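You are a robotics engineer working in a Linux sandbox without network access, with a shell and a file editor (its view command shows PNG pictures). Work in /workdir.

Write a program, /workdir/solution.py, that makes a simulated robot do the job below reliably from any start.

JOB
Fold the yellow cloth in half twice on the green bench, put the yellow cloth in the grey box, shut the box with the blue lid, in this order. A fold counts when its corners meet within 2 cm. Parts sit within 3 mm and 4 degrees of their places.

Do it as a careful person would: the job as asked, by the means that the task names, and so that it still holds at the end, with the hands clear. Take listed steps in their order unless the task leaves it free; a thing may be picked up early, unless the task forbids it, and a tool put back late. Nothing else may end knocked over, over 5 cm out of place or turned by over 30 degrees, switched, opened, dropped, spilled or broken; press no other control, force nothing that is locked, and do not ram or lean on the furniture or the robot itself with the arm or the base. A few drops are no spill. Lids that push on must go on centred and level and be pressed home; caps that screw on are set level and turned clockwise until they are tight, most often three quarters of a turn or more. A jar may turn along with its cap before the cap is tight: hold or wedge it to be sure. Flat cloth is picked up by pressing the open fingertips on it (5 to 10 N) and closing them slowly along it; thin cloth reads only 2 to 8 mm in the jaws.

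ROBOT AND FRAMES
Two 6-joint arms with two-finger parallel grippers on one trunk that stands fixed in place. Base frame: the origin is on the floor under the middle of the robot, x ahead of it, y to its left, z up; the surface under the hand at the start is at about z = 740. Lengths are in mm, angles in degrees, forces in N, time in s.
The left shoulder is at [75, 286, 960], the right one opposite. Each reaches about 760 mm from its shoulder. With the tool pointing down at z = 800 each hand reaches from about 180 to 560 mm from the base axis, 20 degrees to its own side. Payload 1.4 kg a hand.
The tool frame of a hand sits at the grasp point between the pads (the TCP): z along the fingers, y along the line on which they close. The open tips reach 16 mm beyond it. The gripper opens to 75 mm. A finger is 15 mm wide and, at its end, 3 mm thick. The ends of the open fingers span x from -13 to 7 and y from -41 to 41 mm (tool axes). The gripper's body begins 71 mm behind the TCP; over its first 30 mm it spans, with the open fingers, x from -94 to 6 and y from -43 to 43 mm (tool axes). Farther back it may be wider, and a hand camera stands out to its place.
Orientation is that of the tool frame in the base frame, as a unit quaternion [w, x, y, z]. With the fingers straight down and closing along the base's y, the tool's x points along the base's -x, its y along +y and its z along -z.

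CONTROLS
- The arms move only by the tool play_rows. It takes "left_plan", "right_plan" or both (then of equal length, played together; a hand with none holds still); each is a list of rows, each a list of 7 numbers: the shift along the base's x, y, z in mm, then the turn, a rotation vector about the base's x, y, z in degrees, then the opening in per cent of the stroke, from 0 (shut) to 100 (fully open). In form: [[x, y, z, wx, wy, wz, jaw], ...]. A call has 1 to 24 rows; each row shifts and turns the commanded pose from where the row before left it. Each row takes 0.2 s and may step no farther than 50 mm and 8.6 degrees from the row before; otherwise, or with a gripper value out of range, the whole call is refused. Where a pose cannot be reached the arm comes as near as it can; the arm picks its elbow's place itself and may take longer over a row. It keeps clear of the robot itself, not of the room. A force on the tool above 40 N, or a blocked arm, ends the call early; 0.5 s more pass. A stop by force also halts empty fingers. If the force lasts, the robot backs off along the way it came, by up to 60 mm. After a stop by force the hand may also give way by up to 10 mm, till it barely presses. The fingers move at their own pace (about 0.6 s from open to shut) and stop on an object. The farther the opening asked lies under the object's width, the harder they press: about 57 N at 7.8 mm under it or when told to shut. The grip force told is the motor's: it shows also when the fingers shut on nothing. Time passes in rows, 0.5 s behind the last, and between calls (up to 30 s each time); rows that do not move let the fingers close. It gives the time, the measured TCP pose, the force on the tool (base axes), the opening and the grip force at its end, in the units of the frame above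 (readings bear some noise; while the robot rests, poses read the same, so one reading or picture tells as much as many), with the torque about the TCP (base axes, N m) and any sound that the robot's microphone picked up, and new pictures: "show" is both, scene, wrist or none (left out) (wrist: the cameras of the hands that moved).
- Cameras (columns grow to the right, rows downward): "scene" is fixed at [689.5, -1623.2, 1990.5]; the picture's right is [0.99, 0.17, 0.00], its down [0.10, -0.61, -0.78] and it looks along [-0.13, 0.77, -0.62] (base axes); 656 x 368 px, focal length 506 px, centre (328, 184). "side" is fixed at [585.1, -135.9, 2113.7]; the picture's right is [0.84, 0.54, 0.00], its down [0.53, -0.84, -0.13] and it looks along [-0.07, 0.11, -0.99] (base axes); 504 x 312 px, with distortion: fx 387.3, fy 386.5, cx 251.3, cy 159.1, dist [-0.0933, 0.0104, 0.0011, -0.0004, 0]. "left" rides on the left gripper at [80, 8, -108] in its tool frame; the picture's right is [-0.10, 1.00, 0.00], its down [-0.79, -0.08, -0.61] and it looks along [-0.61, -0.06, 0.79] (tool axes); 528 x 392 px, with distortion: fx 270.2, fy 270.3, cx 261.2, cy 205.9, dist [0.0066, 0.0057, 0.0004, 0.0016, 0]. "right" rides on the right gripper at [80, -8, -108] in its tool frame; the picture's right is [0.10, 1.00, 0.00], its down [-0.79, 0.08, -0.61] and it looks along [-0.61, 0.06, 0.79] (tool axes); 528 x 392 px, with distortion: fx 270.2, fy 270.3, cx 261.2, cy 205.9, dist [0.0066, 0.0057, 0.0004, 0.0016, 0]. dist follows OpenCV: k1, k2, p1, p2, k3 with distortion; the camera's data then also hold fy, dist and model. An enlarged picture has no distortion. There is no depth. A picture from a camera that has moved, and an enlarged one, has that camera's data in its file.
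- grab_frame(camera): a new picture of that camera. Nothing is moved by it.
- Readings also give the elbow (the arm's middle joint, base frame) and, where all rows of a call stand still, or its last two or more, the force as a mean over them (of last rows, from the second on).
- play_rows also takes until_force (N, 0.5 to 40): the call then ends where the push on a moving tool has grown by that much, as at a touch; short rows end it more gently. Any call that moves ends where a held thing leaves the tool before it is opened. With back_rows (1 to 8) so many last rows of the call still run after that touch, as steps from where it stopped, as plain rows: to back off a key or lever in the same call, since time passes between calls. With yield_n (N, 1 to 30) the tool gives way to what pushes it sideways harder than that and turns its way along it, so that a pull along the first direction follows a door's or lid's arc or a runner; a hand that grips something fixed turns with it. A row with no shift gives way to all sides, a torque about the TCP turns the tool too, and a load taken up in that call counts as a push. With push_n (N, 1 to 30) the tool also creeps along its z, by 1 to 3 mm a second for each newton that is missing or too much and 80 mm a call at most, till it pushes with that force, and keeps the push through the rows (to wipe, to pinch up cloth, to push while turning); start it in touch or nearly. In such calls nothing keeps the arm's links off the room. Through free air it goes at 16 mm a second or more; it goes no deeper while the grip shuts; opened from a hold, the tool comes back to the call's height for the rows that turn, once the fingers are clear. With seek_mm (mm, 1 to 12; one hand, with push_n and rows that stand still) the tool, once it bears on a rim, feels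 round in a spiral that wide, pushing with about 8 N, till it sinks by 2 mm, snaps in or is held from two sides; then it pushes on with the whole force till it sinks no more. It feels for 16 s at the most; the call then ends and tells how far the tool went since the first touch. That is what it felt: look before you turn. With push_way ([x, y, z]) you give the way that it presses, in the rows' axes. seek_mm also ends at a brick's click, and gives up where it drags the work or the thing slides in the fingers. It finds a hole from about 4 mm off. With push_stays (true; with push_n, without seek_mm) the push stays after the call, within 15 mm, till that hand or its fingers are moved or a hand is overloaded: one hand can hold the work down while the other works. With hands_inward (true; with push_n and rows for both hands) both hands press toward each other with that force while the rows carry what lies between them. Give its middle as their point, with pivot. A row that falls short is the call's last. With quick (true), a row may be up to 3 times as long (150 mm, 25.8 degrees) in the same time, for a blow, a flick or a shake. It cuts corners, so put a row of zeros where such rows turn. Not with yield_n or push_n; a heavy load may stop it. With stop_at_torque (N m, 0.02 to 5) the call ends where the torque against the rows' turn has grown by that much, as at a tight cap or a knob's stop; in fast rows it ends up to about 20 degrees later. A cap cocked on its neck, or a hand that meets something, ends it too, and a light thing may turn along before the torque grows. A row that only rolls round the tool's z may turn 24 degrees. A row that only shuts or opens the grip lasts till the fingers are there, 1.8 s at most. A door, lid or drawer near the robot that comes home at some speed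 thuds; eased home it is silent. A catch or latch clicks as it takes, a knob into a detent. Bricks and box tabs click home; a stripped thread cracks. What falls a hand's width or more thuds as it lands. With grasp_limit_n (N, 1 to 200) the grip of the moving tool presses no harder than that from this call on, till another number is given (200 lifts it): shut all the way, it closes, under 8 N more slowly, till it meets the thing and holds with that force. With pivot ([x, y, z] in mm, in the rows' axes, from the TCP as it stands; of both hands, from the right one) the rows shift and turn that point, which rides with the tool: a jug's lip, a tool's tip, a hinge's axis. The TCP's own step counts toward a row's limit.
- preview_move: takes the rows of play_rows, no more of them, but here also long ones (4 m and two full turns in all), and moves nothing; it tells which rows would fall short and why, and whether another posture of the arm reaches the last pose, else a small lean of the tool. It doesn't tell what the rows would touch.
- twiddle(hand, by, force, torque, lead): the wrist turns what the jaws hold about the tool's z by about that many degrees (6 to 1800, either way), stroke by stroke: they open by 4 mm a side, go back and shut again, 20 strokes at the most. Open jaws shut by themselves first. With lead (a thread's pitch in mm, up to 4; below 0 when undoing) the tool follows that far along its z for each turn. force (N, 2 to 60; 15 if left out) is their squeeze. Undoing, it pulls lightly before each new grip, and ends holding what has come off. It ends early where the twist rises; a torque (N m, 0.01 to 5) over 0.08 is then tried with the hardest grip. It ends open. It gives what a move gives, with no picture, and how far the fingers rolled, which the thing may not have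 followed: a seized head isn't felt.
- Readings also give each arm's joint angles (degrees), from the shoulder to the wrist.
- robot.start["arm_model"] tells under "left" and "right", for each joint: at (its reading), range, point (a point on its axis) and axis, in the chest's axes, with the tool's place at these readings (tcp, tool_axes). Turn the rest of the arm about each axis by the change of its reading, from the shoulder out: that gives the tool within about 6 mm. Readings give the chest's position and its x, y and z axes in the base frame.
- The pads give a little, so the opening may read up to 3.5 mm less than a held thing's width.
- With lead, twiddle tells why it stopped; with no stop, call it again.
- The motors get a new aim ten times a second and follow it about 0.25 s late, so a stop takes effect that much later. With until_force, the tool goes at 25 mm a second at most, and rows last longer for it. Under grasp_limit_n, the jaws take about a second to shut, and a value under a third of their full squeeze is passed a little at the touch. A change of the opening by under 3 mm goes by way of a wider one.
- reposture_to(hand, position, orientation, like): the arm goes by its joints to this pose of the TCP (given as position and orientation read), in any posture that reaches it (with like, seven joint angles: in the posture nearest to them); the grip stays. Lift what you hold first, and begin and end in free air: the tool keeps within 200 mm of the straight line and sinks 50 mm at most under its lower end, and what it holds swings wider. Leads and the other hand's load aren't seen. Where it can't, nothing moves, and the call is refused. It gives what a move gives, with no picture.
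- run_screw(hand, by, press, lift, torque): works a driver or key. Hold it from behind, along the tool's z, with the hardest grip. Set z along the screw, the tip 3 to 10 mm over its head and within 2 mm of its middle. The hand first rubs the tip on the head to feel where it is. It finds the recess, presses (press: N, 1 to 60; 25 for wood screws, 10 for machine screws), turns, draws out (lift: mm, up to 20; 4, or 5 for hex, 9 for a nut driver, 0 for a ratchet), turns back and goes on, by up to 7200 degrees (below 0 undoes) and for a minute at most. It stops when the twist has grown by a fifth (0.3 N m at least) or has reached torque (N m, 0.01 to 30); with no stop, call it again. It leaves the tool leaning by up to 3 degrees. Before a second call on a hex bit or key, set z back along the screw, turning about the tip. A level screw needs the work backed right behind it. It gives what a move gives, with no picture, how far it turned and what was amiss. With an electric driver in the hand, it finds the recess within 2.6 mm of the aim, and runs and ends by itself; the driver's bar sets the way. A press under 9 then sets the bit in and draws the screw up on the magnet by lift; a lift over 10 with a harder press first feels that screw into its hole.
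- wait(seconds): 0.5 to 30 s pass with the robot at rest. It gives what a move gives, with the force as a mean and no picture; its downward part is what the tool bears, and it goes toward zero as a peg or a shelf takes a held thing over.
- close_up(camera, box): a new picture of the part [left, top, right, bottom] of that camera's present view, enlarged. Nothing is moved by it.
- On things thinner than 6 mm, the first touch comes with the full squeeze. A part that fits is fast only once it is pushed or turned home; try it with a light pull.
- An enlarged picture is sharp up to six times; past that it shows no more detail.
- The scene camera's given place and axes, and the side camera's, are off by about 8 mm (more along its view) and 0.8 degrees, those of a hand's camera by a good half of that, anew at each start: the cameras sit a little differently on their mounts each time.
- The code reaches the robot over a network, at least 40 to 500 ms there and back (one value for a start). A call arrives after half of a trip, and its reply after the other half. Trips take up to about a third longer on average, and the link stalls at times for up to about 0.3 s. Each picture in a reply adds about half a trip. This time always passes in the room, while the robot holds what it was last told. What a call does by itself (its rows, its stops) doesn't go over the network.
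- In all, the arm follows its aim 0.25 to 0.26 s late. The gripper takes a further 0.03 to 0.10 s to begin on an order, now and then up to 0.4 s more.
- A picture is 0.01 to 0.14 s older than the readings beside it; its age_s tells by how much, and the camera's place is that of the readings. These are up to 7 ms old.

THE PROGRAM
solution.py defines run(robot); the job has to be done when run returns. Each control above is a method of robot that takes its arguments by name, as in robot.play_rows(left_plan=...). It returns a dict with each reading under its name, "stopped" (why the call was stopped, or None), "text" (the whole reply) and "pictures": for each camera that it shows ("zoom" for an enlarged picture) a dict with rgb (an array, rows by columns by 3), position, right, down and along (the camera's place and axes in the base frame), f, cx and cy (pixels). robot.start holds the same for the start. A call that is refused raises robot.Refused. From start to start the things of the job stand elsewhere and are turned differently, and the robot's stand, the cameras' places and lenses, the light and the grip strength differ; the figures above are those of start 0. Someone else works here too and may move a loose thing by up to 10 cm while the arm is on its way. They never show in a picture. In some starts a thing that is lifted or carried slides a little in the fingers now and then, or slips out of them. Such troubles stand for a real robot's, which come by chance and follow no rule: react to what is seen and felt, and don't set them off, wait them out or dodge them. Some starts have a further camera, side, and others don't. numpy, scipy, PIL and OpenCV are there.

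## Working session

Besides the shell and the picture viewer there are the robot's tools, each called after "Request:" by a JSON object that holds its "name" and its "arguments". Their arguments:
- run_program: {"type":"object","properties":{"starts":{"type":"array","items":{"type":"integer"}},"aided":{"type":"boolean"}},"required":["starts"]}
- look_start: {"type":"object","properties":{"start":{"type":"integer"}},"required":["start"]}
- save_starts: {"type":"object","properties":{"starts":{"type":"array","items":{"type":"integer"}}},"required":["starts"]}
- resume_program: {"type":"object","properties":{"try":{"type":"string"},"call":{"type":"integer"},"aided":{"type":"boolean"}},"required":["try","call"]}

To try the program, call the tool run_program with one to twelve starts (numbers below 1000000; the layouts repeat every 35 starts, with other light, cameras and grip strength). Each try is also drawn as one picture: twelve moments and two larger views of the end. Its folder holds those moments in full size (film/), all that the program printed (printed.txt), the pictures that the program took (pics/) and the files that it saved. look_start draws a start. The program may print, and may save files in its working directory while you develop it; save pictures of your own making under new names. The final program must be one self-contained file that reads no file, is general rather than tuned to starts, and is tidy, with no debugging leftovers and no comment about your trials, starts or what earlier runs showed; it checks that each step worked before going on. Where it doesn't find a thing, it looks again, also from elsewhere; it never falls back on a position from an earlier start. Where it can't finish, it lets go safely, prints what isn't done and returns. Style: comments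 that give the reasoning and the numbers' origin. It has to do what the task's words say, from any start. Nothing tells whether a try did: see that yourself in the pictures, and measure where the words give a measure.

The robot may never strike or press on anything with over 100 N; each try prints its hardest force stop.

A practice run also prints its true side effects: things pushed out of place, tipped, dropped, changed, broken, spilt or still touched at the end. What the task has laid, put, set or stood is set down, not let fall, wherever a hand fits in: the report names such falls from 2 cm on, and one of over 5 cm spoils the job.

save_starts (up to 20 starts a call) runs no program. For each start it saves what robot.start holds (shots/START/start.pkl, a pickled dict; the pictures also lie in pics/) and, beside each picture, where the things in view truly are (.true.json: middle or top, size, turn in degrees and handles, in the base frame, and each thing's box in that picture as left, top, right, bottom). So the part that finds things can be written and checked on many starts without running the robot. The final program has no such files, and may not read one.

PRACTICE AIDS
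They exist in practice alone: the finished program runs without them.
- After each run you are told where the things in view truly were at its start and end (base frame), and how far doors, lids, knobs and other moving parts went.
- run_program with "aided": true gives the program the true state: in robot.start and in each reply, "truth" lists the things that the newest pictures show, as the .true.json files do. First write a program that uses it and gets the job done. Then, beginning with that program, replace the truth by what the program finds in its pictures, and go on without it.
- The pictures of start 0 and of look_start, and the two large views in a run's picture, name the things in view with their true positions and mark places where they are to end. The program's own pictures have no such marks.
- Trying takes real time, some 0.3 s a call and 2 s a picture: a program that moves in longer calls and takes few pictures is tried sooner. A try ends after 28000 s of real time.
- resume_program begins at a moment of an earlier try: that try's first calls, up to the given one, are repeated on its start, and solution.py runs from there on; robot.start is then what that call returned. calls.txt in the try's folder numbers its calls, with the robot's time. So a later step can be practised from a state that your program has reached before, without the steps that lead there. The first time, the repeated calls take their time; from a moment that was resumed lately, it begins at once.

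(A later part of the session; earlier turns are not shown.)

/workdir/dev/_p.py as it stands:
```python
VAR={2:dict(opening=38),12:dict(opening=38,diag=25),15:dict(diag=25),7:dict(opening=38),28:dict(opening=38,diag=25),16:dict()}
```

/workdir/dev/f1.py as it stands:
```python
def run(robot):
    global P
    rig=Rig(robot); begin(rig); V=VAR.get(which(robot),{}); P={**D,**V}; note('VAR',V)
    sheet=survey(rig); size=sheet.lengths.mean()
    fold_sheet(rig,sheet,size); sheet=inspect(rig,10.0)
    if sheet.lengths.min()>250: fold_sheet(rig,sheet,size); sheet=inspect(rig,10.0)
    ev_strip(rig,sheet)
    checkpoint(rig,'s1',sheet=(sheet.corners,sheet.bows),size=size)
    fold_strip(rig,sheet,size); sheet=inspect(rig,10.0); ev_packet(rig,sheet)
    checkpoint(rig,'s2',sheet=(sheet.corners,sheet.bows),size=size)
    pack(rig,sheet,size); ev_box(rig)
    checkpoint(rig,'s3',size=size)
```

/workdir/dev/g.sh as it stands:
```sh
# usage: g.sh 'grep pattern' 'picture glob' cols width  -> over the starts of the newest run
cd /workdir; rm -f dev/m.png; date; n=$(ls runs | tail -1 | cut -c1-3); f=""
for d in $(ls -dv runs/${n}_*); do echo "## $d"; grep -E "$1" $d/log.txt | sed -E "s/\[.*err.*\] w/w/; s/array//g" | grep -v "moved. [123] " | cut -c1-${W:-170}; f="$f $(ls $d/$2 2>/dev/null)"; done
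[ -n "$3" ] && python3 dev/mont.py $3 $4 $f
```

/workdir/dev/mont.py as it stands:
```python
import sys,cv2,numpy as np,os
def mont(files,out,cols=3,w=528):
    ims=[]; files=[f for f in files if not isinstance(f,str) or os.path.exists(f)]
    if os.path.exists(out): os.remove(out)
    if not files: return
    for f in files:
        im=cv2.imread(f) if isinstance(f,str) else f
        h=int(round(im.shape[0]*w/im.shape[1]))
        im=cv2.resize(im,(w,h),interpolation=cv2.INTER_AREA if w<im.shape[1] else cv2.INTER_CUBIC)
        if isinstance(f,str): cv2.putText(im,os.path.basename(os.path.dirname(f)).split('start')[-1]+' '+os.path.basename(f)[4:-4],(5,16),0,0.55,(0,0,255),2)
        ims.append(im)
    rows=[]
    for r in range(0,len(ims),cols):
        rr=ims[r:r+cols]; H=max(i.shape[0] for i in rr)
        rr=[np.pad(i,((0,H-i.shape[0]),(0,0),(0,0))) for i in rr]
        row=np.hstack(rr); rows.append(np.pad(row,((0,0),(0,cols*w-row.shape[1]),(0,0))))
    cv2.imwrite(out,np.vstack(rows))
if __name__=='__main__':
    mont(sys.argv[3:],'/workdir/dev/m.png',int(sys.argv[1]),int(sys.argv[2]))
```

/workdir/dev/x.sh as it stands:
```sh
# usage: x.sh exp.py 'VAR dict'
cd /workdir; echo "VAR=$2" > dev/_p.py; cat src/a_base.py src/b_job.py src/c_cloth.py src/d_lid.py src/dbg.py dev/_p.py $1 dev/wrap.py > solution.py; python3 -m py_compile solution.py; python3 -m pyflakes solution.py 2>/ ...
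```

```bash
cd /workdir; cat src/c_cloth.py
```

```text
def pair(rig, middle, angle, span, tilts, lean=0.0):
    across = heading(angle + 90)
    return {arm: (middle + arm.side * span / 2 * across, turn(-lean * across) @ hand_axes(angle - 90 * arm.side, tilt))
            for arm, tilt in zip(rig.arms, tilts)}


def in_reach(poses, spare):
    return all(arm.reaches(tip + 8 * UP + spare * way, rot, 4.0)
               for arm, (tip, rot) in poses.items() for way in (unit((tip - arm.base) * [1, 1, 0]), -AHEAD))


def jaw_steps(opening):
    return list(np.linspace(opening, 0, 2 + int(opening / 6))[1:]) + [0, 0]


def unpinch(rig, grips, opening, force):
    rig.press(grips, force)
    rig.hold(list(grips), list(np.linspace(0, opening + 8, 8)[1:]) + [opening + 8])
    rig.move([grips, raised(grips, 60)], 70)


def carry(rig, stations, speed):
    rig.move([eased(poses) for poses in stations], speed)
    show(rig, "carry", list(stations[0]), stations[-1])  #D
    if min(arm.width for arm in stations[0]) < EMPTY:
        raise Trouble("the cloth slipped out of the fingers")


def sheet_line(sheet):
    left = sheet.facing(heading(90))
    ends = [sheet.on_edge(k) - 12 * sheet.normals[k] for k in (left, (left + 2) % 4)]
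    line = ends[0] - ends[1]
    return (ends[0] + ends[1]) / 2 + UP, bearing(line) - 90, np.linalg.norm(line)


def sheet_tilts(rig, middle, angle, span, spare):
    return next((np.array(tilts, float) for tilts in ((15, 15), (24, 15), (15, 24), (24, 24))
                 if in_reach(pair(rig, middle, angle, span, tilts), spare)), None)


def draw_near(rig, sheet):
    """Pulls the cloth by its near edge to where both hands reach the fold line."""
    room, (middle, angle, span) = rig.room(), sheet_line(sheet)
    rim = np.array([sheet.on_edge(k, share) for k in range(4) for share in np.linspace(0, 1, 7)])
    shifts = [np.array([x, y, 0.0]) for x in range(-250, 10, 10) for y in range(-150, 160, 10)]
    shifts.sort(key=lambda shift: math.hypot(shift[0], 2 * shift[1]) + 5 * max(0, 15 - room(rim + shift).min()))
    shift = next((shift for shift in shifts if sheet_tilts(rig, middle + shift, angle, span, 20) is not None), None)
    if shift is None:
        raise Trouble("the cloth cannot be brought within reach")
    note("draw near", shift)  #D
    near = sheet.facing(-AHEAD)
    poses = {arm: (sheet.on_edge(near, 0.5 - 0.37 * arm.side) - 15 * sheet.normals[near] + UP, hand_axes(0, 25)) for arm in rig.arms}
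    rig.travel(raised(poses, 80), 25)
    rig.move([raised(poses, 7)], 70)
    rig.press(poses, 5)
    rig.follow({arm: [arm.order(tip + t * shift, rot, -5 * UP) for t in np.linspace(0.2, 1, 5)] for arm, (tip, rot) in poses.items()}, 50)
    poses = shifted(poses, shift)
    rig.move([poses, raised(poses, 80)], 70)
    rig.places["cloth"] = sheet.middle + shift


def strip_laying(rig, site, angle, size, span):
    way, drop, drag = heading(angle), (size - 38) / 2, P["drag1"]
    end = site + way * (drop - size / 4)
    return [pair(rig, end - back * way + high * UP, angle, span, (10, 10), -share * P["lean1"]) for back, high, share in (
        (drop + drag + 10, drop + 15, 0), (drop + drag - 5, drop - 8, 0.6), (drag + 20, 30, 1), (drag, 20, 1), (0, 16, 1))]


def strip_site(rig, size):
    room, sites = rig.room(), []
    for angle in (-40, -45, -50):
        way, across = heading(angle), heading(angle + 90)
        rim = np.array([a * way + b * across for a in (-size / 4 - P["drag1"], -size / 4, 0, size / 4)
                        for b in np.linspace(-size / 2, size / 2, 9)])
        for x in range(380, 510, 10):
            for y in range(-100, 60, 10):
                site = np.array([x, y, rig.bench])
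                grips = pair(rig, site + UP, angle + 90, size / 2 - 15, (P["near"], P["far"]))
                if rig.gap(hull([grips], P["opening"])) > 15 and in_reach(grips, 12):
                    cost = (1.5 * max(0, 12 - room(site + rim[9:]).min()) + 2 * max(0, 12 - rig.gap(site + rim))
                            + 0.5 * abs(angle + 45) + 0.1 * math.hypot(x - 410, y - 10))
                    sites.append((cost, site, angle))
    plans = []
    for cost, site, angle in sorted(sites, key=lambda choice: choice[0])[:60]:
        path = strip_laying(rig, site, angle, size, size - 16)
        cost += 0.5 * max(arm.ease(*pose)[1] for poses in path[::4] for arm, pose in poses.items())
        plans.append((cost, site, angle, path))
    for cost, site, angle, path in sorted(plans, key=lambda plan: plan[0])[:30]:
        path = [eased(poses) for poses in path + [shifted(path[-1], 30 * heading(angle) - 10 * UP)]]
        if cost < np.inf and rig.gap(hull(path, 30)) > 12 and rig.allows(path):
            note("strip site", cost, site, angle)  #D
            return site, angle
    raise Trouble("there is no room to lay the cloth")


def reaches_from(rig, arm, inward, way):
    start = arm.tip() * [1, 1, 0] + UP * (rig.bench + 2) + inward
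    view = rig.look(arm)
    return [extent(view, start, sign * way) for sign in (-1, 1)]


def fold_sheet(rig, sheet, size):
    middle, angle, span = sheet_line(sheet)
    tilts = sheet_tilts(rig, middle, angle, span, 4)
    if tilts is None:
        draw_near(rig, sheet)
        return
    rig.travel(raised(pair(rig, middle, angle, span + 40, tilts), 100), 38)
    site, final = strip_site(rig, size)
    views = [rig.look(arm) for arm in rig.arms]
    if not lies_still(views, sheet):
        raise Trouble("the cloth has been moved")
    sheet = trace_sheet(views, rig.bench, 1.5, sheet.corners)
    middle, angle, span = sheet_line(sheet)
    middle = middle - P["off"] * heading(angle)
    grips = pair(rig, middle, angle, span, tilts)
    rig.move([raised(grips, 60), shifted(grips, 7 * UP)], 80)
    rig.settle(shifted(grips, 7 * UP))
    if not lies_still([rig.look(arm) for arm in rig.arms], sheet):
        raise Trouble("the cloth has been moved")
    rig.press(grips, 7)
    rig.hold(rig.arms, jaw_steps(38))
    reaches = [reaches_from(rig, arm, -14 * arm.side * heading(angle + 90), heading(angle)) for arm in rig.arms]
    note("extent", reaches, [arm.width for arm in rig.arms])  #D
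    if min(arm.width for arm in rig.arms) < EMPTY:
        unpinch(rig, grips, 38, 7)
        raise Trouble("the fingers shut on nothing")
    for arm in rig.arms:
        arm.trim = np.zeros(6)
    rig.move([grips], 80)
    span += 8
    path = strip_laying(rig, site, final, size, span)
    over = np.mean([tip for tip, _ in path[0].values()], axis=0)
    top = over[2] - middle[2]
    carry(rig, [pair(rig, middle + high * UP, angle, span, tilts) for high in (15, 60, 100, top)], 70)
    start = middle + top * UP
    carry(rig, [pair(rig, start + t * (over - start) + 35 * math.sin(math.pi * t) ** 0.5 * UP, angle + t * (final - angle),
                     span, tilts + t * (10 - tilts)) for t in (0.15, 0.5, 0.85, 1.0)], 90)
    rig.places["cloth"] = site
    carry(rig, path[1:], 50)
    way, jaws = heading(final), [5, 10, 16, 24, 30]
    track = [eased(shifted(path[-1], way * jaw / 2)) for jaw in jaws]
    rig.play({arm: [arm.order(*poses[arm]) for poses in track] for arm in rig.arms}, jaws)
    end = shifted(path[-1], way * (15 + P["push"]) - P["down"] * UP)
    rig.move([eased(end), raised(end, 22)], 50)
    if P["slide"]:
        spot = eased(pair(rig, site + way * (size / 4 - P["behind"]) + 3 * UP, final, size - 40, (10, 10)))
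        rig.move([shifted(spot, 25 * UP)], 70, 0)
        rig.move([shifted(spot, 8 * UP)], 50)
        rig.press(spot, 4); show(rig, "slide0", None, spot)
        end = eased(shifted(spot, way * P["slide"]))
        rig.follow({arm: [arm.order(*pose, -4 * UP)] for arm, pose in end.items()}, 20); show(rig, "slide1", None, end)
        rig.move([eased(end), raised(end, 22)], 50)
    rig.move([raised(end, 70)], 80)


def packet_site(rig, size):
    room, box = rig.room(), rig.places["box"]
    if box is None:
        raise Trouble("the box is not to be seen")
    rim = np.array([[a, b, 0] for a in (-size / 4, 0, size / 4, size / 4 + P["drag"]) for b in (-size / 4, 0, size / 4 + 10)]) @ turn(-UP * P["final"])
    wanted = np.array([np.clip(box[0][0], 440, 460), max(-30, box[0][1] + BOX.half + size / 4 + (160 if P["spine"] == 1 else 130)), rig.bench])
    sites = [wanted + [x, y, 0] for x in range(-30, 40, 10) for y in range(-40, 70, 10)]
    return min(sites, key=lambda site: 3 * max(0, 20 - room(site + rim).min()) + np.linalg.norm(site - wanted))


def fold_strip(rig, strip, size):
    left, right = rig.arms
    near = strip.facing(heading(135))
    out = unit(strip.normals[near] - strip.normals[near - 2])
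    along, opening = np.cross(out, UP), P["opening"]
    centre = (strip.on_edge((near + 1) % 4) + strip.on_edge((near + 3) % 4)) / 2 + P["off2"] * along
    ends = {arm: centre + out * ((strip.on_edge(k % 4) - centre) @ out) for arm, k in ((left, near), (right, near + 2))}
    angle, tilts = bearing(along), np.array([P["near"], P["far"]], float)

    def at(open_inset, spine_inset, high=1.0, tilts=tilts):
        a, b = ends[left] - open_inset * out, ends[right] + spine_inset * out
        return pair(rig, (a + b) / 2 + high * UP, angle, (a - b) @ out, tilts)

    site = packet_site(rig, size)
    rig.travel(raised(at(-10, -10), 70), opening)
    rig.move([eased(at(-6, -4, 26))], 80)
    rig.settle(eased(at(-6, -4, 26)), 2)
    for arm in rig.arms:
        shift = edge_shift(rig.look(arm), ends[arm], -arm.side * out, opening / 2 + 8, 1)
        note("edge again", arm.name, shift)  #D
        if shift is None:
            raise Trouble("the cloth has been moved")
        ends[arm] = ends[arm] - arm.side * shift * out
    grips = at(P["oi"], P["si"])
    rig.move([shifted(grips, 9 * UP)], 80)
    rig.settle({left: shifted(grips, 9 * UP)[left]}, 0.7)
    rig.press(grips, P["force"])
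    rig.hold(rig.arms, jaw_steps(opening))
    note("extents", [reaches_from(rig, arm, -arm.side * 30 * out, along) for arm in rig.arms], left.width, right.width)  #D
    for arm in rig.arms:
        arm.trim = np.zeros(6)
    high, tilts = P["rehigh"], np.array([32.0, 20.0])
    ridge = at(P["oi"], P["si"], high, tilts)
    rig.move([grips, eased(shifted(ridge, P["extra"] * UP)), eased(ridge)], 60)
    rig.hold([left], [10, 25, P["reopen"], P["reopen"]])
    again = at(P["deep"], P["si"], high, tilts)
    rig.move([{left: poses[left]} for poses in (shifted(ridge, 4 * UP), shifted(again, 4 * UP), again)], 50)
    rig.settle({left: again[left]}, 1.5)
    rig.hold([left], jaw_steps(P["reopen"]))
    note("regrip", [reaches_from(rig, arm, -arm.side * 30 * out, along) for arm in rig.arms], left.width, right.width)  #D
    left.trim = np.zeros(6)
    middle = (again[left][0] + again[right][0]) / 2
    span = np.linalg.norm(again[left][0] - again[right][0]) + P["pull"]
    drop, drag, lean, last = (size - opening) / 2, P["drag"], P["lean2"], np.full(2, 24.0)
    final = P["final"]
    end = site - heading(final) * (drop - size / 4)
    stations = [(end + turn(UP * final) @ [back, aside * P["diag"], high], share) for back, high, aside, share in (
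        (drop + drag + 10, drop + 12, 1, 0.5), (drop + drag - P["skim"], drop - 14, 1, 0.6), (drag - 5, 34, 0, 1), (drag - 30, 22, 0, 1), (0, P["low"], 0, 1))]
    over = stations[0][0]
    top = over[2] - middle[2]
    carry(rig, [pair(rig, middle + high * UP, angle, span, tilts + min(1, high / 60) * (last - tilts)) for high in (15, 60, 100, top)], 70)
    start = middle + top * UP
    carry(rig, [pair(rig, start + t * (over - start) + 25 * math.sin(math.pi * t) ** 0.5 * UP, angle + t * (final - angle), span, last, t * lean / 2)
                for t in (0.15, 0.5, 0.85, 1.0)], 90)
    rig.places["cloth"] = site
    path = [pair(rig, place, final, span, last, share * lean) for place, share in stations[1:]]
    carry(rig, path, 50)
    rig.hold(rig.arms, [5, 10, 16, 16])
    back = {arm: (tip - 35 * rot[:, 2], rot) for arm, (tip, rot) in eased(path[-1]).items()}
    apart = {arm: (tip + 40 * rot[:, 0] * [1, 1, 0], rot) for arm, (tip, rot) in back.items()}
    rig.move([eased(back), raised(apart, 80)], 70)


def blade(edge, yaw, lean, opening):
    """The pose that has the lower finger's end at `edge`, the fingers pointing along yaw."""
    across = np.cos(np.radians(lean)) * heading(yaw) + np.sin(np.radians(lean)) * UP
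    return edge + across * opening / 2, turn(-lean * heading(yaw + 90)) @ hand_axes(yaw - 90, 10)


def pack(rig, packet, size):
    arm, opening, bite, lean = rig.right, P["wide"], P["bite"], P["lean"]
    rig.travel({rig.left: rig.home(rig.left)})
    box = locate(rig, BOX, arm)
    spine = packet.facing(heading(P['final'] - 90 * P['spine']))
    inward = unit(packet.normals[spine - 2] - packet.normals[spine])
    along, angle = np.cross(inward, UP), bearing(inward)
    nose = packet.on_edge(spine)
    nose = nose + along * ((packet.middle - nose) @ along + P["side"])

    def at(depth, high, lean=lean, opening=opening):
        return {arm: blade(nose + depth * inward + (high + 2.5) * UP, angle, lean, opening)}

    note("ease", angle, arm.ease(*at(-20, 10)[arm])[1], arm.solve(at(0, 0)[arm][0] - at(0, 0)[arm][1] @ TIP, at(0, 0)[arm][1]))  #D
    note("gap", rig.gap(hull([at(-20, 8), at(-6, 0)], opening)))  #D
    rig.travel(raised(at(-20, 0), 70), opening)
    rig.move([at(-20, 10)], 70)
    rig.settle(at(-20, 10), 1.5)
    shift = edge_shift(rig.look(arm), nose, inward, 20, 2)
    note("nose again", shift)  #D
    if shift is None:
        raise Trouble("the cloth has been moved")
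    nose = nose + shift * inward
    rig.move([at(-P["run"], 6)], 50)
    rig.settle(at(-P["run"], 6))
    rig.press(at(-P["run"], -1), 2)
    touch = arm.tip()[2] - at(0, 0)[arm][0][2]
    note("touch", touch); tipzoom(rig, arm, "Ypress", 120)  #D
    nose = nose + touch * UP
    rig.move([at(-P["run"], P["hover"] + 1)], 40)
    show(rig, "hover", [arm], at(-P["run"], 0))  #D
    rig.move([at(14, P["hover"] + 1.5), at(bite, P["hover"] + 5)], 40)
    show(rig, "in", [arm], at(bite, 0)); tipzoom(rig, arm, "Yin", 120)  #D
    jaws = jaw_steps(opening)
    rig.play({arm: [arm.order(*at(bite, P["hover"] + 5, opening=jaw)[arm]) for jaw in jaws]}, jaws)
    note("clamp", arm.width); tipzoom(rig, arm, "Yshut", 120)  #D
    arm.trim = np.zeros(6)
    yaw = 90 + wrap(bearing(box[1][:, 0]), 90)
    floor, way, high = box[0] - UP * (BOX.depth - 4), heading(yaw), P["high"]
    end, aside = bite - size / 4, np.cross(heading(yaw), UP) * P["side"]
    carry(rig, [at(bite, 22, lean, 0), at(bite - 10, high, 65, 0)], 50)
    path = [{arm: blade(floor + aside + forward * way + up * UP, yaw, slant, 0)} for forward, up, slant in (
        (100, high, 65), (40, high, 65), (0, high - 10, 55), (end + 12, 35, 45), (end, 12, 35))]
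    tail = np.array([nose + (bite + 75) * inward + high * UP, floor + aside + 215 * way + high * UP])
    swing = [(tail[0] + t * (tail[1] - tail[0]), angle + t * (yaw - angle)) for t in np.linspace(0.2, 1, 5)]
    carry(rig, [{arm: blade(place - 85 * heading(facing), facing, 65, 0)} for place, facing in swing] + path[:1], 70)
    carry(rig, path[1:], 50)
    jaws = [6, 12, 18, 24, 24]
    track = [eased({arm: blade(floor + aside + end * way + 12 * UP, yaw, 35, jaw)})[arm] for jaw in jaws]
    rig.play({arm: [arm.order(*pose) for pose in track]}, jaws)
    back = {arm: (track[-1][0] - 50 * track[-1][1][:, 2], track[-1][1])}
    rig.move([eased(back), raised(back, 70)], 50)
    rig.places["cloth"] = floor
    return box
```

```bash
cd /workdir; cat src/d_lid.py src/dbg.py dev/wrap.py dev/ev.py
```

```text
def knob_grip(lid, yaw, tilt):
    rot = turn(np.degrees(np.cross(UP, lid[1][:, 2]))) @ hand_axes(yaw, tilt)
    return lid[0] + 14.5 * lid[1][:, 2] + rot @ (TIP - [-1, 0, 7]), rot


def carried(grip, lid, goal):
    """The hand pose that brings the lid, held with this grip, to the goal."""
    change = goal[1] @ lid[1].T
    return goal[0] + change @ (grip[0] - lid[0]), change @ grip[1]


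def plan_lid(arm, lid, goal, aligned):
    best = np.inf, None, None
    own = wrap(bearing(lid[1][:, 0]), 90)
    for yaw in (own + np.arange(-90, 91, 90) if aligned else np.arange(-90, 91, 15)):
        for tilt in range(5, 45, 5):
            grip = knob_grip(lid, yaw, tilt)
            for quarter in range(4):
                end = goal[0], turn(UP * 90 * quarter) @ goal[1]
                twist = abs(wrap(bearing(end[1][:, 0]) - bearing(lid[1][:, 0])))
                cost = tilt + 0.1 * twist + 0.1 * abs(yaw)
                poses = grip, carried(grip, lid, end)
                if cost < best[0] and all(arm.reaches(tip + UP * high, rot, 8.0) for tip, rot in poses for high in (0, 65)):
                    best = cost, (yaw, tilt), end
    return best[1:]


def take_lid(rig, arm, lid, yaw, tilt):
    grip = {arm: knob_grip(lid, yaw, tilt)}
    rig.travel(raised(grip, 90), 55)
    rig.move([shifted(grip, 35 * UP)], 70)
    lid, sides = trace_slab([rig.look(arm)], LID, lid, [5, 5, 1, 0.3, 0.3, 3])
    if sides < 2:
        raise Trouble("the lid has been moved")
    grip = {arm: knob_grip(lid, yaw, tilt)}
    rig.move([shifted(grip, 3 * UP)], 50)
    rig.settle(grip, 1.5)
    rig.hold([arm], [40, 30, 20, 10, 10])
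    show(rig, "knob", [arm], grip)  #D
    if not 15 < arm.width < 35:
        raise Trouble("the fingers missed the knob")
    in_hand = (arm.tip(), arm.pose()[1]), lid
    arm.trim = np.zeros(6)
    rig.move([shifted(grip, 20 * UP)], 40)
    return lid_in_hand(rig, arm, in_hand)


def lid_in_hand(rig, arm, in_hand):
    """Where the held lid is now; gives the hand's pose and the lid's."""
    if not 15 < arm.width < 35:
        raise Trouble("the lid slipped out of the fingers")
    hand = arm.tip(), arm.pose()[1]
    view = rig.look(arm)
    keep(view.rgb, "held"); note("expect", carried(in_hand[1], in_hand[0], hand)[0])  #D
    lid, sides = trace_slab([view], LID, carried(in_hand[1], in_hand[0], hand), [3, 3, 1.5, 1, 1, 3])
    return hand, lid


def drop_lid(rig, arm):
    rig.hold([arm], [28, 34, 42, 50, 50])
    arm.trim = np.zeros(6)
    hand = {arm: (arm.tip(), arm.pose()[1])}
    rig.move([raised(hand, 40), raised(hand, 90)], 70)


def relay(rig, lid):
    arm, room = rig.left, rig.room()
    rim = np.array([[a, b, 0] for a in (-1, 0, 1) for b in (-1, 0, 1)]) * LID.half
    sites = [np.array([x, y, rig.bench + LID.top]) for x in range(340, 500, 10) for y in range(-80, 90, 10)]
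    site = min(sites, key=lambda site: 3 * max(0, 25 - room(site + rim).min()) + math.hypot(site[0] - 400, site[1]))
    grip, goal = plan_lid(arm, lid, (site, np.eye(3)), False)
    note("relay", site, grip)  #D
    if grip is None:
        raise Trouble("the lid is out of reach")
    hand, lid = take_lid(rig, arm, lid, *grip)
    over = goal[0] + 18 * UP, goal[1]
    rig.move([{arm: carried(hand, lid, between(lid, over, t))} for t in (0.25, 0.5, 0.75, 1)], 100)
    rig.places["lid"] = goal
    hand, lid = lid_in_hand(rig, arm, (hand, lid))
    poses = {arm: carried(hand, lid, goal)}
    rig.move([shifted(poses, 3 * UP)], 40)
    rig.press(poses, 3)
    show(rig, "set", [arm], poses)  #D
    rig.move([poses], 40)
    drop_lid(rig, arm)


def put_on(rig, lid, box, grip, goal):
    arm = rig.right
    hand, lid = take_lid(rig, arm, lid, *grip)
    over = goal[0] + 16 * UP, goal[1]
    high = np.r_[lid[0][:2], max(lid[0][2], over[0][2])], lid[1]
    rig.move([{arm: carried(hand, lid, high)}], 60)
    underside(rig, high[0])  #D
    rig.move([{arm: carried(hand, lid, between(high, over, t))} for t in (0.25, 0.5, 0.75, 1)], 100)
    hand, lid = lid_in_hand(rig, arm, (hand, lid))
    poses = {arm: carried(hand, lid, goal)}
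    rig.move([shifted(poses, 10 * UP)], 30)
    rig.settle(shifted(poses, 10 * UP), 0.7)
    truth(rig, "above")  #D
    rig.press(poses, 5)
    show(rig, "seat", [arm], poses); truth(rig, "seat")  #D
    rig.move([poses], 40)
    drop_lid(rig, arm)
    rig.places["lid"] = goal


def shut(rig):
    rig.travel({rig.right: rig.home(rig.right)})
    relay(rig, locate(rig, LID, rig.left))
    rig.travel({rig.left: rig.home(rig.left)})
    box = locate(rig, BOX, rig.right)
    lid = locate(rig, LID, rig.right)
    grip, goal = plan_lid(rig.right, lid, (box[0] + UP * LID.depth, box[1]), True)
    note("put on", grip)  #D
    put_on(rig, lid, box, grip, goal)
    locate(rig, LID, rig.right, goal[0][2])




import pickle, builtins, time
np.set_printoptions(precision=1,suppress=True,linewidth=220,legacy='1.25')
_LOG=open('log.txt','w'); _N=[0]; _T={}
def note(*a): builtins.print(*[round(float(x),2) if isinstance(x,(float,np.floating)) else x for x in a],file=_LOG,flush=True)
def keep(rgb,tag):
    _N[0]+=1; cv2.imwrite(f'z{_N[0]:02d}_{tag}.png',rgb[...,::-1])
def snap(rig,arm,tag):
    v=rig.look(arm); keep(v.rgb,tag+'_'+arm.name[0]); return v
def show(rig,tag,arms=None,goal=None):
    for a in arms or rig.arms:
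        g=''
        if goal: G=goal[a]; g=('err',a.tip()-G[0],turn_vector(a.pose()[1]@G[1].T))
        note(tag,a.name[0],rig.reply['time_s'],a.tip(),*g,'F',a.force,'w',a.width)
def zoom(rig,cam,P,mm,tag=''):
    p=rig.start0['pictures'][cam]
    c=View(p).pixels(P)[0]; r=mm*p['f']/np.linalg.norm(np.array(P)-p['position']); h,w=p['rgb'].shape[:2]
    rr=rig.robot.close_up(camera=cam,box=[int(max(0,c[0]-r)),int(max(0,c[1]-r*.7)),int(min(w,c[0]+r)),int(min(h,c[1]+r*.7))])
    keep(rr['pictures']['zoom']['rgb'],tag)
def truth(rig,tag):
    r=rig.robot.grab_frame(camera='right')
    for t in r.get('truth',[]):
        if t['name'] in('blue lid','grey box'): note('  truth',tag,t['name'],t['centre'],t['yaw'],t['tilt'],t['foot_top_z'])
class Counter:
    def __init__(s,robot): s._r=robot; s.n=0; s.t=0
    def __getattr__(s,k):
        v=getattr(s._r,k)
        if callable(v) and k!='Refused':
            def f(**kw):
                s.n+=1; r=v(**kw); s.t=r.get('time_s',s.t)
                for t in r.get('truth',[]):
                    if 'centre' in t:
                        o=_T.get(t['name'])
                        if o is None or np.linalg.norm(np.array(o)-t['centre'])>(1.5 if t['name']=='grey box' else 8):
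                            note('  [moved]',s.n,s.t,t['name'],t['centre'],t.get('yaw','')); _T[t['name']]=t['centre']
                snd=[l for l in r.get('text','').split('\n') if 'sound' in l or 'heard' in l]
                if snd: note('  [sound]',s.n,s.t,snd)
                return r
            return f
        return v
def begin(rig):
    rig.start0=rig.robot.start; rig.robot=Counter(rig.robot); note('cameras',rig.fixed)
def checkpoint(rig,name,**kw):
    rig.hold(rig.arms[:1],[rig.arms[0].jaw])
    st={k:v for k,v in rig.start0.items()}; st['pictures']={c:{k:(v if k!='rgb' else np.zeros_like(v)) for k,v in p.items()} for c,p in st['pictures'].items()}
    pickle.dump(dict(start=st,arms=[(a.errors,a.command,a.jaw) for a in rig.arms],bench=rig.bench,free=rig.free,places=rig.places,n=rig.robot.n,kw=kw),open(f'{name}_{rig.robot.n}.ck','wb'))
    note('CHECKPOINT',name,'call',rig.robot.n)
def resume(robot):
    import base64,zlib,types
    d=pickle.loads(zlib.decompress(base64.b64decode(CK)))
    rig=Rig(types.SimpleNamespace(start=d['start'])); rig.robot=Counter(robot); rig.robot.n=d['n']; rig.bench=d['bench']; rig.reply=robot.start
    rig.start0=d['start']; rig.free=d['free']; rig.places=d['places']
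    for a,(e,c,j) in zip(rig.arms,d['arms']): a.errors,a.command,a.jaw=e,c,j; a.read(robot.start); a.adrift=False
    return rig,d['kw']
def draw(rig,views,sheet,tag,marks=(),size=220):
    c=sheet.middle; g=np.stack(np.meshgrid(np.arange(size,-size,-1.),np.arange(size,-size,-1.),2.0,indexing='ij'),-1)[:,:,0]+c
    for v in views:
        px=v.pixels(g).reshape(2*size,2*size,2).astype(np.float32)
        im=cv2.remap(v.rgb,px[...,0],px[...,1],cv2.INTER_CUBIC)
        P=lambda p:(int(size-(p[1]-c[1])),int(size-(p[0]-c[0])))
        for k in range(4):
            for t in np.linspace(0,1,21): cv2.circle(im,P(sheet.on_edge(k,t)),1,(255,0,0),-1)
        for m in marks: cv2.circle(im,P(m),3,(0,0,255),-1)
        keep(im,tag+'_'+(v.arm.name[0] if v.arm else 'f'))
def closeup(rig,arm,P,tag,z=3,half=45,step=.2):
    v=View(rig.start0['pictures'][arm.name],arm); c=v.pixels(P)[0]
    r=half*1.5*v.focal/np.linalg.norm(P-v.place)
    box=[int(max(0,c[0]-r)),int(max(0,c[1]-r)),int(min(528,c[0]+r)),int(min(392,c[1]+r))]
    if box[2]-box[0]<20 or box[3]-box[1]<20: return
    pic=rig.robot.close_up(camera=arm.name,box=box)['pictures']['zoom']; w=View(pic,arm)
    ax=np.arange(half,-half,-step); g=np.stack(np.meshgrid(ax,ax,z,indexing='ij'),-1)[:,:,0]+P
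    px=w.pixels(g).reshape(len(ax),len(ax),2).astype(np.float32); im=cv2.remap(w.rgb,px[...,0],px[...,1],cv2.INTER_CUBIC)
    n=int(10/step); im=np.clip(im.astype(np.float32)*2.6-1.6*cv2.GaussianBlur(im,(0,0),1.2/step),0,255).astype(np.uint8); im[n//2::n,n//2::n]=(255,0,0); im[n//2+1::n,n//2::n]=(255,0,0); im[n//2::n,n//2+1::n]=(255,0,0); im[n//2+1::n,n//2+1::n]=(255,0,0); keep(im,tag)
def corner_views(rig,sheet,folds,loose):
    if not folds: return
    k=sheet.facing(loose); P=sorted((sheet.corners[k],sheet.corners[(k+1)%4]),key=lambda p:-p[1])
    if folds==1:
        goals={a:viewpoint(a,p,240,-30*a.side,-5,14) for a,p in zip(rig.arms,P)}
        view_from(rig,goals)
        for a,p in zip(rig.arms,P): closeup(rig,a,p,'Xc1',half=35)
    else:
        a=rig.right
        rig.travel({rig.left:rig.home(rig.left),a:viewpoint(a,sheet.middle+[-10,0,0],320,0,-12,18)},75)
        closeup(rig,a,sheet.middle,'Xpacket',half=110,step=.4)
        side=getattr(rig,'open_side',None)
        if side:
            a=rig.left if side>0 else rig.right; w=rig.way; o=np.cross(UP,w)*side; C=max(sheet.corners,key=lambda p:p@(w+o))
            rig.travel({rig.right:rig.home(rig.right)})
            rig.travel(eased({a:(C-25*w+10*o+45*UP,hand_axes(bearing(w)-80*side,25))}),75)
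            v=View(rig.start0['pictures'][a.name],a); c=v.pixels(C)[0]; r=35*v.focal/np.linalg.norm(C-v.place)
            pic=rig.robot.close_up(camera=a.name,box=[int(max(0,c[0]-r)),int(max(0,c[1]-r)),int(min(528,c[0]+r)),int(min(392,c[1]+r))])['pictures']['zoom']
            im=pic['rgb'].copy(); w=View(pic,a)
            for p in w.pixels([C+i*rig.way+j*o+4*UP for i in range(-40,41,10) for j in range(-40,41,10)]): cv2.circle(im,(int(p[0]),int(p[1])),2,(255,0,0),-1)
            keep(im[::-1,::-1],'Xside')
def box_view(rig):
    a=rig.right; B=rig.places['box']
    rig.travel({a:viewpoint(a,B+[-10,0,-30],330,0,-12,18)},75)
    closeup(rig,a,B+[0,0,-41],'Xbox',half=105,step=.4)
def underside(rig,P):
    pass
def tipzoom(rig,arm,tag,w=70):
    v=View(rig.start0['pictures'][arm.name],arm); c=v.pixels(arm.tip())[0]
    pic=rig.robot.close_up(camera=arm.name,box=[int(c[0]-w*1.1),int(max(0,c[1]-w*1.2)),int(c[0]+w*1.1),int(min(392,c[1]+w*0.7))])['pictures']['zoom']
    keep(pic['rgb'][::-1,::-1],tag+'_'+arm.name[0])
LAYOUTS={0: [379.0, -26.0, 392.0, 344.0], 1: [479.0, -72.0, 436.0, 246.0], 2: [447.0, -26.0, 412.0, 326.0], 3: [392.0, 21.0, 432.0, 356.0], 4: [375.0, 2.0, 519.0, 420.0], 5: [485.0, -31.0, 489.0, 315.0], 6: [558.0, -131.0, 626.0, 242.0], 7: [515.0, -38.0, 479.0, 251.0], 8: [514.0, -42.0, 570.0, 317.0], 9: [396.0, -46.0, 459.0, 301.0], 10: [380.0, -56.0, 454.0, 301.0], 11: [448.0, -67.0, 377.0, 327.0], 12: [458.0, -19.0, 472.0, 371.0], 13: [426.0, -17.0, 504.0, 355.0], 14: [416.0, -40.0, 440.0, 389.0], 15: [434.0, -15.0, 448.0, 346.0], 16: [424.0, -136.0, 404.0, 256.0], 17: [499.0, -89.0, 532.0, 323.0], 18: [547.0, -85.0, 544.0, 221.0], 19: [464.0, -10.0, 498.0, 382.0], 20: [449.0, 33.0, 538.0, 372.0], 21: [493.0, -42.0, 443.0, 329.0], 22: [412.0, -37.0, 371.0, 266.0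], 23: [369.0, -37.0, 507.0, 324.0], 24: [454.0, -19.0, 629.0, 313.0], 25: [417.0, -14.0, 407.0, 409.0], 26: [469.0, -140.0, 509.0, 220.0], 27: [583.0, 47.0, 559.0, 362.0], 28: [524.0, 39.0, 567.0, 370.0], 29: [447.0, -70.0, 516.0, 322.0], 30: [489.0, -28.0, 411.0, 296.0], 31: [427.0, -10.0, 512.0, 299.0], 32: [478.0, -69.0, 513.0, 307.0], 33: [400.0, 29.0, 527.0, 418.0], 34: [455.0, -25.0, 583.0, 277.0]}
def which(robot):
    t={k['name']:k for k in robot.start['truth']}; c=[*t['yellow cloth']['centre'][:2],*t['blue lid']['centre'][:2]]
    return min(LAYOUTS,key=lambda n:np.abs(np.array(LAYOUTS[n])-c).sum())

def rect(rig,arm,C,u,w,half,step,z=3,sharp=True):
    """rectified close-up round C; picture up = u, picture left = w"""
    v=View(rig.start0['pictures'][arm.name],arm); px=v.pixels([C+a*half*u+b*half*w for a in(-1,1) for b in(-1,1)])
    box=np.r_[np.maximum(px.min(0)-2,0),np.minimum(px.max(0)+2,[528,392])].astype(int).tolist(); n=int(2*half/step)
    if box[2]-box[0]<12 or box[3]-box[1]<12: return np.zeros((n,n,3),np.uint8)
    z_=View(rig.robot.close_up(camera=arm.name,box=box)['pictures']['zoom'],arm)
    ax=half-step*np.arange(n); g=C+ax[:,None,None]*u+ax[None,:,None]*w+z*UP
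    px=z_.pixels(g).reshape(n,n,2).astype(np.float32); im=cv2.remap(z_.rgb,px[...,0],px[...,1],cv2.INTER_CUBIC)
    im=np.clip(im.astype(np.float32)*2.4-1.4*cv2.GaussianBlur(im,(0,0),5),0,255).astype(np.uint8)
    for a in np.arange(5,2*half,10):
        for b in np.arange(5,2*half,10): i,j=int(a/step),int(b/step); im[i:i+2,j:j+2]=(255,0,0)
    return im
_E=[]
def ev_add(im):
    _E.append(cv2.resize(im,(int(300*im.shape[1]/im.shape[0]),300),interpolation=cv2.INTER_AREA)); cv2.imwrite('ev.png',np.hstack(_E)[...,::-1])
def ev_strip(rig,s):
    a=rig.left; k=s.facing(heading(135)); n=s.normals[k]; al=np.cross(n,UP); ims=[]
    rig.travel({rig.right:rig.home(rig.right),a:viewpoint(a,s.on_edge(k)+10*n,250,bearing(-n),0,14)},75)
    for C in (s.corners[k]-8*al,s.on_edge(k),s.corners[(k+1)%4]+8*al): ims.append(rect(rig,a,C-5*n,al,n,25,.25,2))
    ev_add(np.vstack(ims))
def ev_packet(rig,s):
    a=rig.right; f=P['final']; X=heading(f); Y=heading(90+f)
    rig.travel({rig.left:rig.home(rig.left),a:viewpoint(a,s.middle+[0,-20,0],330,0,-12,18)},75)
    ev_add(rect(rig,a,s.middle,X,Y,105,.5))
    a=rig.left; C=max(s.corners,key=lambda p:p@(X+Y)); rig.travel({rig.right:rig.home(rig.right)})
    rig.travel(eased({a:(C-25*X+10*Y+45*UP,hand_axes(-100+f,22))}),75)
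    ev_add(rect(rig,a,C-12*X-12*Y,X,Y,35,.2))
def ev_box(rig):
    a=rig.right; B=rig.places['box'][0]-41*UP; Y=heading(90)
    rig.travel({a:viewpoint(a,B+[-10,0,10],330,0,-12,18)},75)
    ev_add(rect(rig,a,B,AHEAD,Y,105,.5))
    C=np.array([66 if P['spine']==1 else -66,66,0])
    rig.travel({a:viewpoint(a,B+C,200,0,-22,14)},75)
    ev_add(rect(rig,a,B+C,AHEAD,Y,35,.2))
D=dict(off=1.5,lean1=10,drag1=30,push=15,down=6,oi=4,si=7,far=12,near=28,opening=38,force=6,pull=3,lean2=45,rehigh=10,extra=4,reopen=44,deep=22,drag=90,skim=30,low=16,diag=0,off2=0,slide=11,behind=40,final=0,spine=1,
       wide=45,bite=42,lean=58,side=0,run=6,hover=2,high=60)

_run=run
def run(robot):
    import traceback
    try: _run(robot)
    except Exception as e: note('TROUBLE crash',repr(e),[f'{f.name}:{f.lineno}' for f in traceback.extract_tb(e.__traceback__)][1:])
import sys,glob,cv2,numpy as np,os
runs=sorted(os.listdir('/workdir/runs')); n=sys.argv[1] if len(sys.argv)>1 and sys.argv[1]!='-' else runs[-1][:3]
ds=sorted(glob.glob(f'/workdir/runs/{n}_*'),key=lambda d:int(d.split('start')[-1]))
if len(sys.argv)>2: ds=ds[int(sys.argv[2]):int(sys.argv[3])]
ims=[]
for d in ds:
    if os.path.exists(d+'/ev.png'):
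        im=cv2.imread(d+'/ev.png'); cv2.putText(im,d.split('start')[-1],(105,22),0,0.8,(255,255,255),2); ims.append(im)
W=max(i.shape[1] for i in ims)
cv2.imwrite('/workdir/dev/m.png',np.vstack([np.pad(i,((0,2),(0,W-i.shape[1]),(0,0))) for i in ims]))
```

```bash
cd /workdir; bash dev/x.sh dev/f1.py '{2:dict(final=25,spine=2,slide=11),7:dict(final=25,spine=2,slide=15),12:dict(final=30,spine=2,slide=11,diag=-20),15:dict(slide=11),28:dict(slide=15),13:dict(final=25,spine=2,slide=0)}'
```

```text
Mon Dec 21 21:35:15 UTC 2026
```

Request:
{"name": "run_program", "arguments": {"starts": [2,7,12,13,15,28], "aided": true}}

```text
start 2: the program ran to its end; ended at 155 s after 96 calls; force stops 0; side effects: none; picture: runs/051_start2/film.png
truly, at the start (base frame, mm): yellow cloth middle [447.0, -26.0, 741.0]; green bench top [549.0, -50.0, 740.0], turned -90.0 degrees; box top [400.0, -370.0, 744.0], turned -90.0 degrees; blue lid middle [412.0, 326.0, 758.0], turned -103.0 degrees; grey box middle [400.0, -370.0, 762.0], turned -90.0 degrees
truly, at the end (base frame, mm): yellow cloth middle [410.0, 1.0, 745.0]; green bench top [549.0, -50.0, 740.0], turned -90.0 degrees; box top [400.0, -370.0, 744.0], turned -90.0 degrees; blue lid middle [412.0, 326.0, 758.0], turned -103.0 degrees; grey box middle [400.0, -370.0, 762.0], turned -90.0 degrees

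start 7: the program ran to its end; ended at 193 s after 104 calls; force stops 1, the hardest at 40 N; side effects: gc cloth is still touched; picture: runs/051_start7/film.png
truly, at the start (base frame, mm): yellow cloth middle [515.0, -38.0, 741.0]; green bench top [649.0, -50.0, 740.0], turned -90.0 degrees; box top [500.0, -370.0, 744.0], turned -90.0 degrees; blue lid middle [479.0, 251.0, 758.0], turned -159.0 degrees; grey box middle [500.0, -370.0, 762.0], turned -90.0 degrees
truly, at the end (base frame, mm): yellow cloth middle [447.0, -32.0, 749.0]; green bench top [649.0, -50.0, 740.0], turned -90.0 degrees; box top [500.0, -370.0, 744.0], turned -90.0 degrees; blue lid middle [479.0, 251.0, 758.0], turned -159.0 degrees; grey box middle [500.0, -370.0, 762.0], turned -90.0 degrees

start 12: the program ran to its end; ended at 184 s after 112 calls; force stops 0; side effects: none; picture: runs/051_start12/film.png
truly, at the start (base frame, mm): yellow cloth middle [458.0, -19.0, 741.0]; green bench top [599.0, 0.0, 740.0], turned -90.0 degrees; box top [450.0, -320.0, 744.0], turned -90.0 degrees; blue lid middle [472.0, 371.0, 758.0], turned 111.0 degrees; grey box middle [450.0, -320.0, 762.0], turned -90.0 degrees
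truly, at the end (base frame, mm): yellow cloth middle [453.0, -286.0, 751.0]; green bench top [599.0, 0.0, 740.0], turned -90.0 degrees; box top [450.0, -320.0, 744.0], turned -90.0 degrees; blue lid middle [472.0, 371.0, 758.0], turned 111.0 degrees; grey box middle [450.0, -320.0, 762.0], turned -90.0 degrees

start 13: the program ran to its end; ended at 182 s after 106 calls; force stops 0; side effects: none; picture: runs/051_start13/film.png
truly, at the start (base frame, mm): yellow cloth middle [426.0, -17.0, 741.0]; green bench top [599.0, 0.0, 740.0], turned -90.0 degrees; box top [450.0, -320.0, 744.0], turned -90.0 degrees; blue lid middle [504.0, 355.0, 758.0], turned 124.0 degrees; grey box middle [450.0, -320.0, 762.0], turned -90.0 degrees
truly, at the end (base frame, mm): yellow cloth middle [445.0, -274.0, 758.0]; green bench top [599.0, 0.0, 740.0], turned -90.0 degrees; box top [450.0, -320.0, 744.0], turned -90.0 degrees; blue lid middle [504.0, 355.0, 758.0], turned 124.0 degrees; grey box middle [450.0, -320.0, 762.0], turned -90.0 degrees

start 15: the program ran to its end; ended at 207 s after 118 calls; force stops 0; side effects: none; picture: runs/051_start15/film.png
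truly, at the start (base frame, mm): yellow cloth middle [434.0, -15.0, 741.0]; green bench top [599.0, 0.0, 740.0], turned -90.0 degrees; box top [450.0, -320.0, 744.0], turned -90.0 degrees; blue lid middle [448.0, 346.0, 758.0], turned -45.0 degrees; grey box middle [450.0, -320.0, 762.0], turned -90.0 degrees
truly, at the end (base frame, mm): yellow cloth middle [444.0, -303.0, 750.0]; green bench top [599.0, 0.0, 740.0], turned -90.0 degrees; box top [450.0, -320.0, 744.0], turned -90.0 degrees; blue lid middle [448.0, 346.0, 758.0], turned -45.0 degrees; grey box middle [450.0, -320.0, 762.0], turned -90.0 degrees

start 28: the program ran to its end; ended at 191 s after 115 calls; force stops 0; side effects: none; picture: runs/051_start28/film.png
truly, at the start (base frame, mm): yellow cloth middle [524.0, 39.0, 741.0]; green bench top [699.0, 50.0, 740.0], turned -90.0 degrees; box top [550.0, -270.0, 744.0], turned -90.0 degrees; blue lid middle [567.0, 370.0, 758.0], turned -86.0 degrees; grey box middle [550.0, -270.0, 762.0], turned -90.0 degrees
truly, at the end (base frame, mm): yellow cloth middle [547.0, -262.0, 751.0]; green bench top [699.0, 50.0, 740.0], turned -90.0 degrees; box top [550.0, -270.0, 744.0], turned -90.0 degrees; blue lid middle [567.0, 370.0, 758.0], turned -86.0 degrees; grey box middle [550.0, -270.0, 762.0], turned -90.0 degrees
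```

```bash
cd /workdir; W=200 bash dev/g.sh 'VAR|TROUBLE|STOPPED|site|extent|regrip|gap|touch|clamp|again|moved.*(box|lid)|inspect'; python3 dev/ev.py
```

```text
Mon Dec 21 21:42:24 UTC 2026
## runs/051_start2
VAR {'final': 25, 'spine': 2, 'slide': 11}
strip site 7.5 [410.   10.  740.6] -45
extent [[125.0, 128.0], [130.0, 129.0]] [2.2, 1.8]
inspect [[262.0, -40.0], [358.0, -149.0], [580.0, 57.0], [482.0, 172.0]] [145.2 302.9 151.2 305.9]
edge again left -0.36
edge again right 5.5
extents [[134.0, 132.0], [136.0, None]] 2.0 5.4
regrip [[133.0, 125.0], [134.0, 148.0]] 4.1 2.1
inspect [[386.0, -100.0], [512.0, -31.0], [427.0, 102.0], [307.0, 19.0]] [143.5 158.7 146.5 143.1]
gap 99.77
nose again None
TROUBLE crash Trouble('the cloth has been moved') ['run:1373', 'pack:1062']
## runs/051_start7
VAR {'final': 25, 'spine': 2, 'slide': 15}
strip site 22.88 [460.  -50.  739.5] -45
extent [[126.0, 130.0], [129.0, 128.0]] [2.1, 2.2]
inspect [[319.0, -100.0], [411.0, -213.0], [640.0, -13.0], [544.0, 106.0]] [146.2 303.6 152.7 305.3]
edge again left 0.05
edge again right 4.69
extents [[133.0, 133.0], [130.0, 138.0]] 2.5 1.8
regrip [[140.0, 125.0], [129.0, None]] 2.7 1.8
inspect [[416.0, -125.0], [550.0, -60.0], [475.0, 73.0], [358.0, -2.0]] [148.7 152.8 138.2 136.2]
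gap 119.64
nose again 6.56
touch 1.0
STOPPED 192.5 ['stopped in row 5 (right hand): the force on the tool passed its limit at 40 N (the readings are from afte'] [44.7]
TROUBLE crash Trouble('a move was cut short') ['run:1373', 'pack:1072', 'move:574']
## runs/051_start12
VAR {'final': 30, 'spine': 2, 'slide': 11, 'diag': -20}
strip site 8.08 [410.   10.  740.5] -45
extent [[125.0, 128.0], [130.0, 130.0]] [2.2, 3.3]
inspect [[260.0, -42.0], [358.0, -149.0], [578.0, 62.0], [478.0, 176.0]] [145.8 304.5 152.5 308. ]
edge again left 1.95
edge again right 4.69
extents [[135.0, 133.0], [131.0, 150.0]] 3.6 2.3
regrip [[127.0, 123.0], [127.0, 133.0]] 4.3 2.1
inspect [[390.0, -122.0], [510.0, -55.0], [429.0, 85.0], [309.0, -6.0]] [137.4 161.2 150.7 142. ]
gap 54.39
nose again 10.98
touch 2.19
clamp 2.5
## runs/051_start13
VAR {'final': 25, 'spine': 2, 'slide': 0}
strip site 7.5 [410.   10.  740.3] -45
extent [[127.0, 128.0], [131.0, 131.0]] [2.2, 2.1]
inspect [[251.0, -38.0], [351.0, -145.0], [571.0, 63.0], [472.0, 179.0]] [146.1 301.8 152.4 309.6]
edge again left 2.9
edge again right 3.02
extents [[138.0, 133.0], [132.0, None]] 3.8 2.7
regrip [[128.0, 122.0], [136.0, 128.0]] 4.8 1.9
inspect [[442.0, -118.0], [580.0, -61.0], [504.0, 72.0], [376.0, 2.0]] [149.2 153.4 145.2 137.4]
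gap 35.19
nose again 8.65
touch 1.57
clamp 1.7
## runs/051_start15
VAR {'slide': 11}
strip site 8.33 [410.  10. 740.] -40
extent [[126.0, 130.0], [130.0, 130.0]] [2.3, 2.2]
inspect [[262.0, -57.0], [376.0, -153.0], [570.0, 79.0], [456.0, 182.0]] [148.7 302.3 153.6 307.3]
edge again left 0.77
edge again right 5.75
STOPPED 105.1 ['stopped in row 6 (left hand): the held thing left the tool; the commanded pose is now the measured one'] [5.9, 5.1]
extents [[138.0, 129.0], [134.0, 130.0]] 3.4 1.8
regrip [[138.0, 128.0], [136.0, 134.0]] 3.2 1.7
inspect [[380.0, -80.0], [518.0, -85.0], [514.0, 75.0], [364.0, 64.0]] [137.6 160.2 150.4 144.9]
gap 19.01
nose again 8.1
touch 0.29
clamp 3.9
## runs/051_start28
VAR {'slide': 15}
strip site 79.56 [470.   20.  740.9] -50
extent [[124.0, 128.0], [127.0, 126.0]] [2.1, 2.1]
inspect [[317.0, -22.0], [407.0, -136.0], [644.0, 52.0], [553.0, 175.0]] [145.5 302.6 152.8 307.2]
edge again left 1.32
edge again right 3.74
extents [[133.0, 130.0], [129.0, None]] 2.9 1.8
regrip [[135.0, 127.0], [132.0, 134.0]] 3.3 1.8
inspect [[390.0, -7.0], [530.0, -15.0], [526.0, 141.0], [377.0, 132.0]] [140.4 156.1 149.3 139. ]
gap 25.23
nose again 2.07
touch 0.73
clamp 3.4
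```

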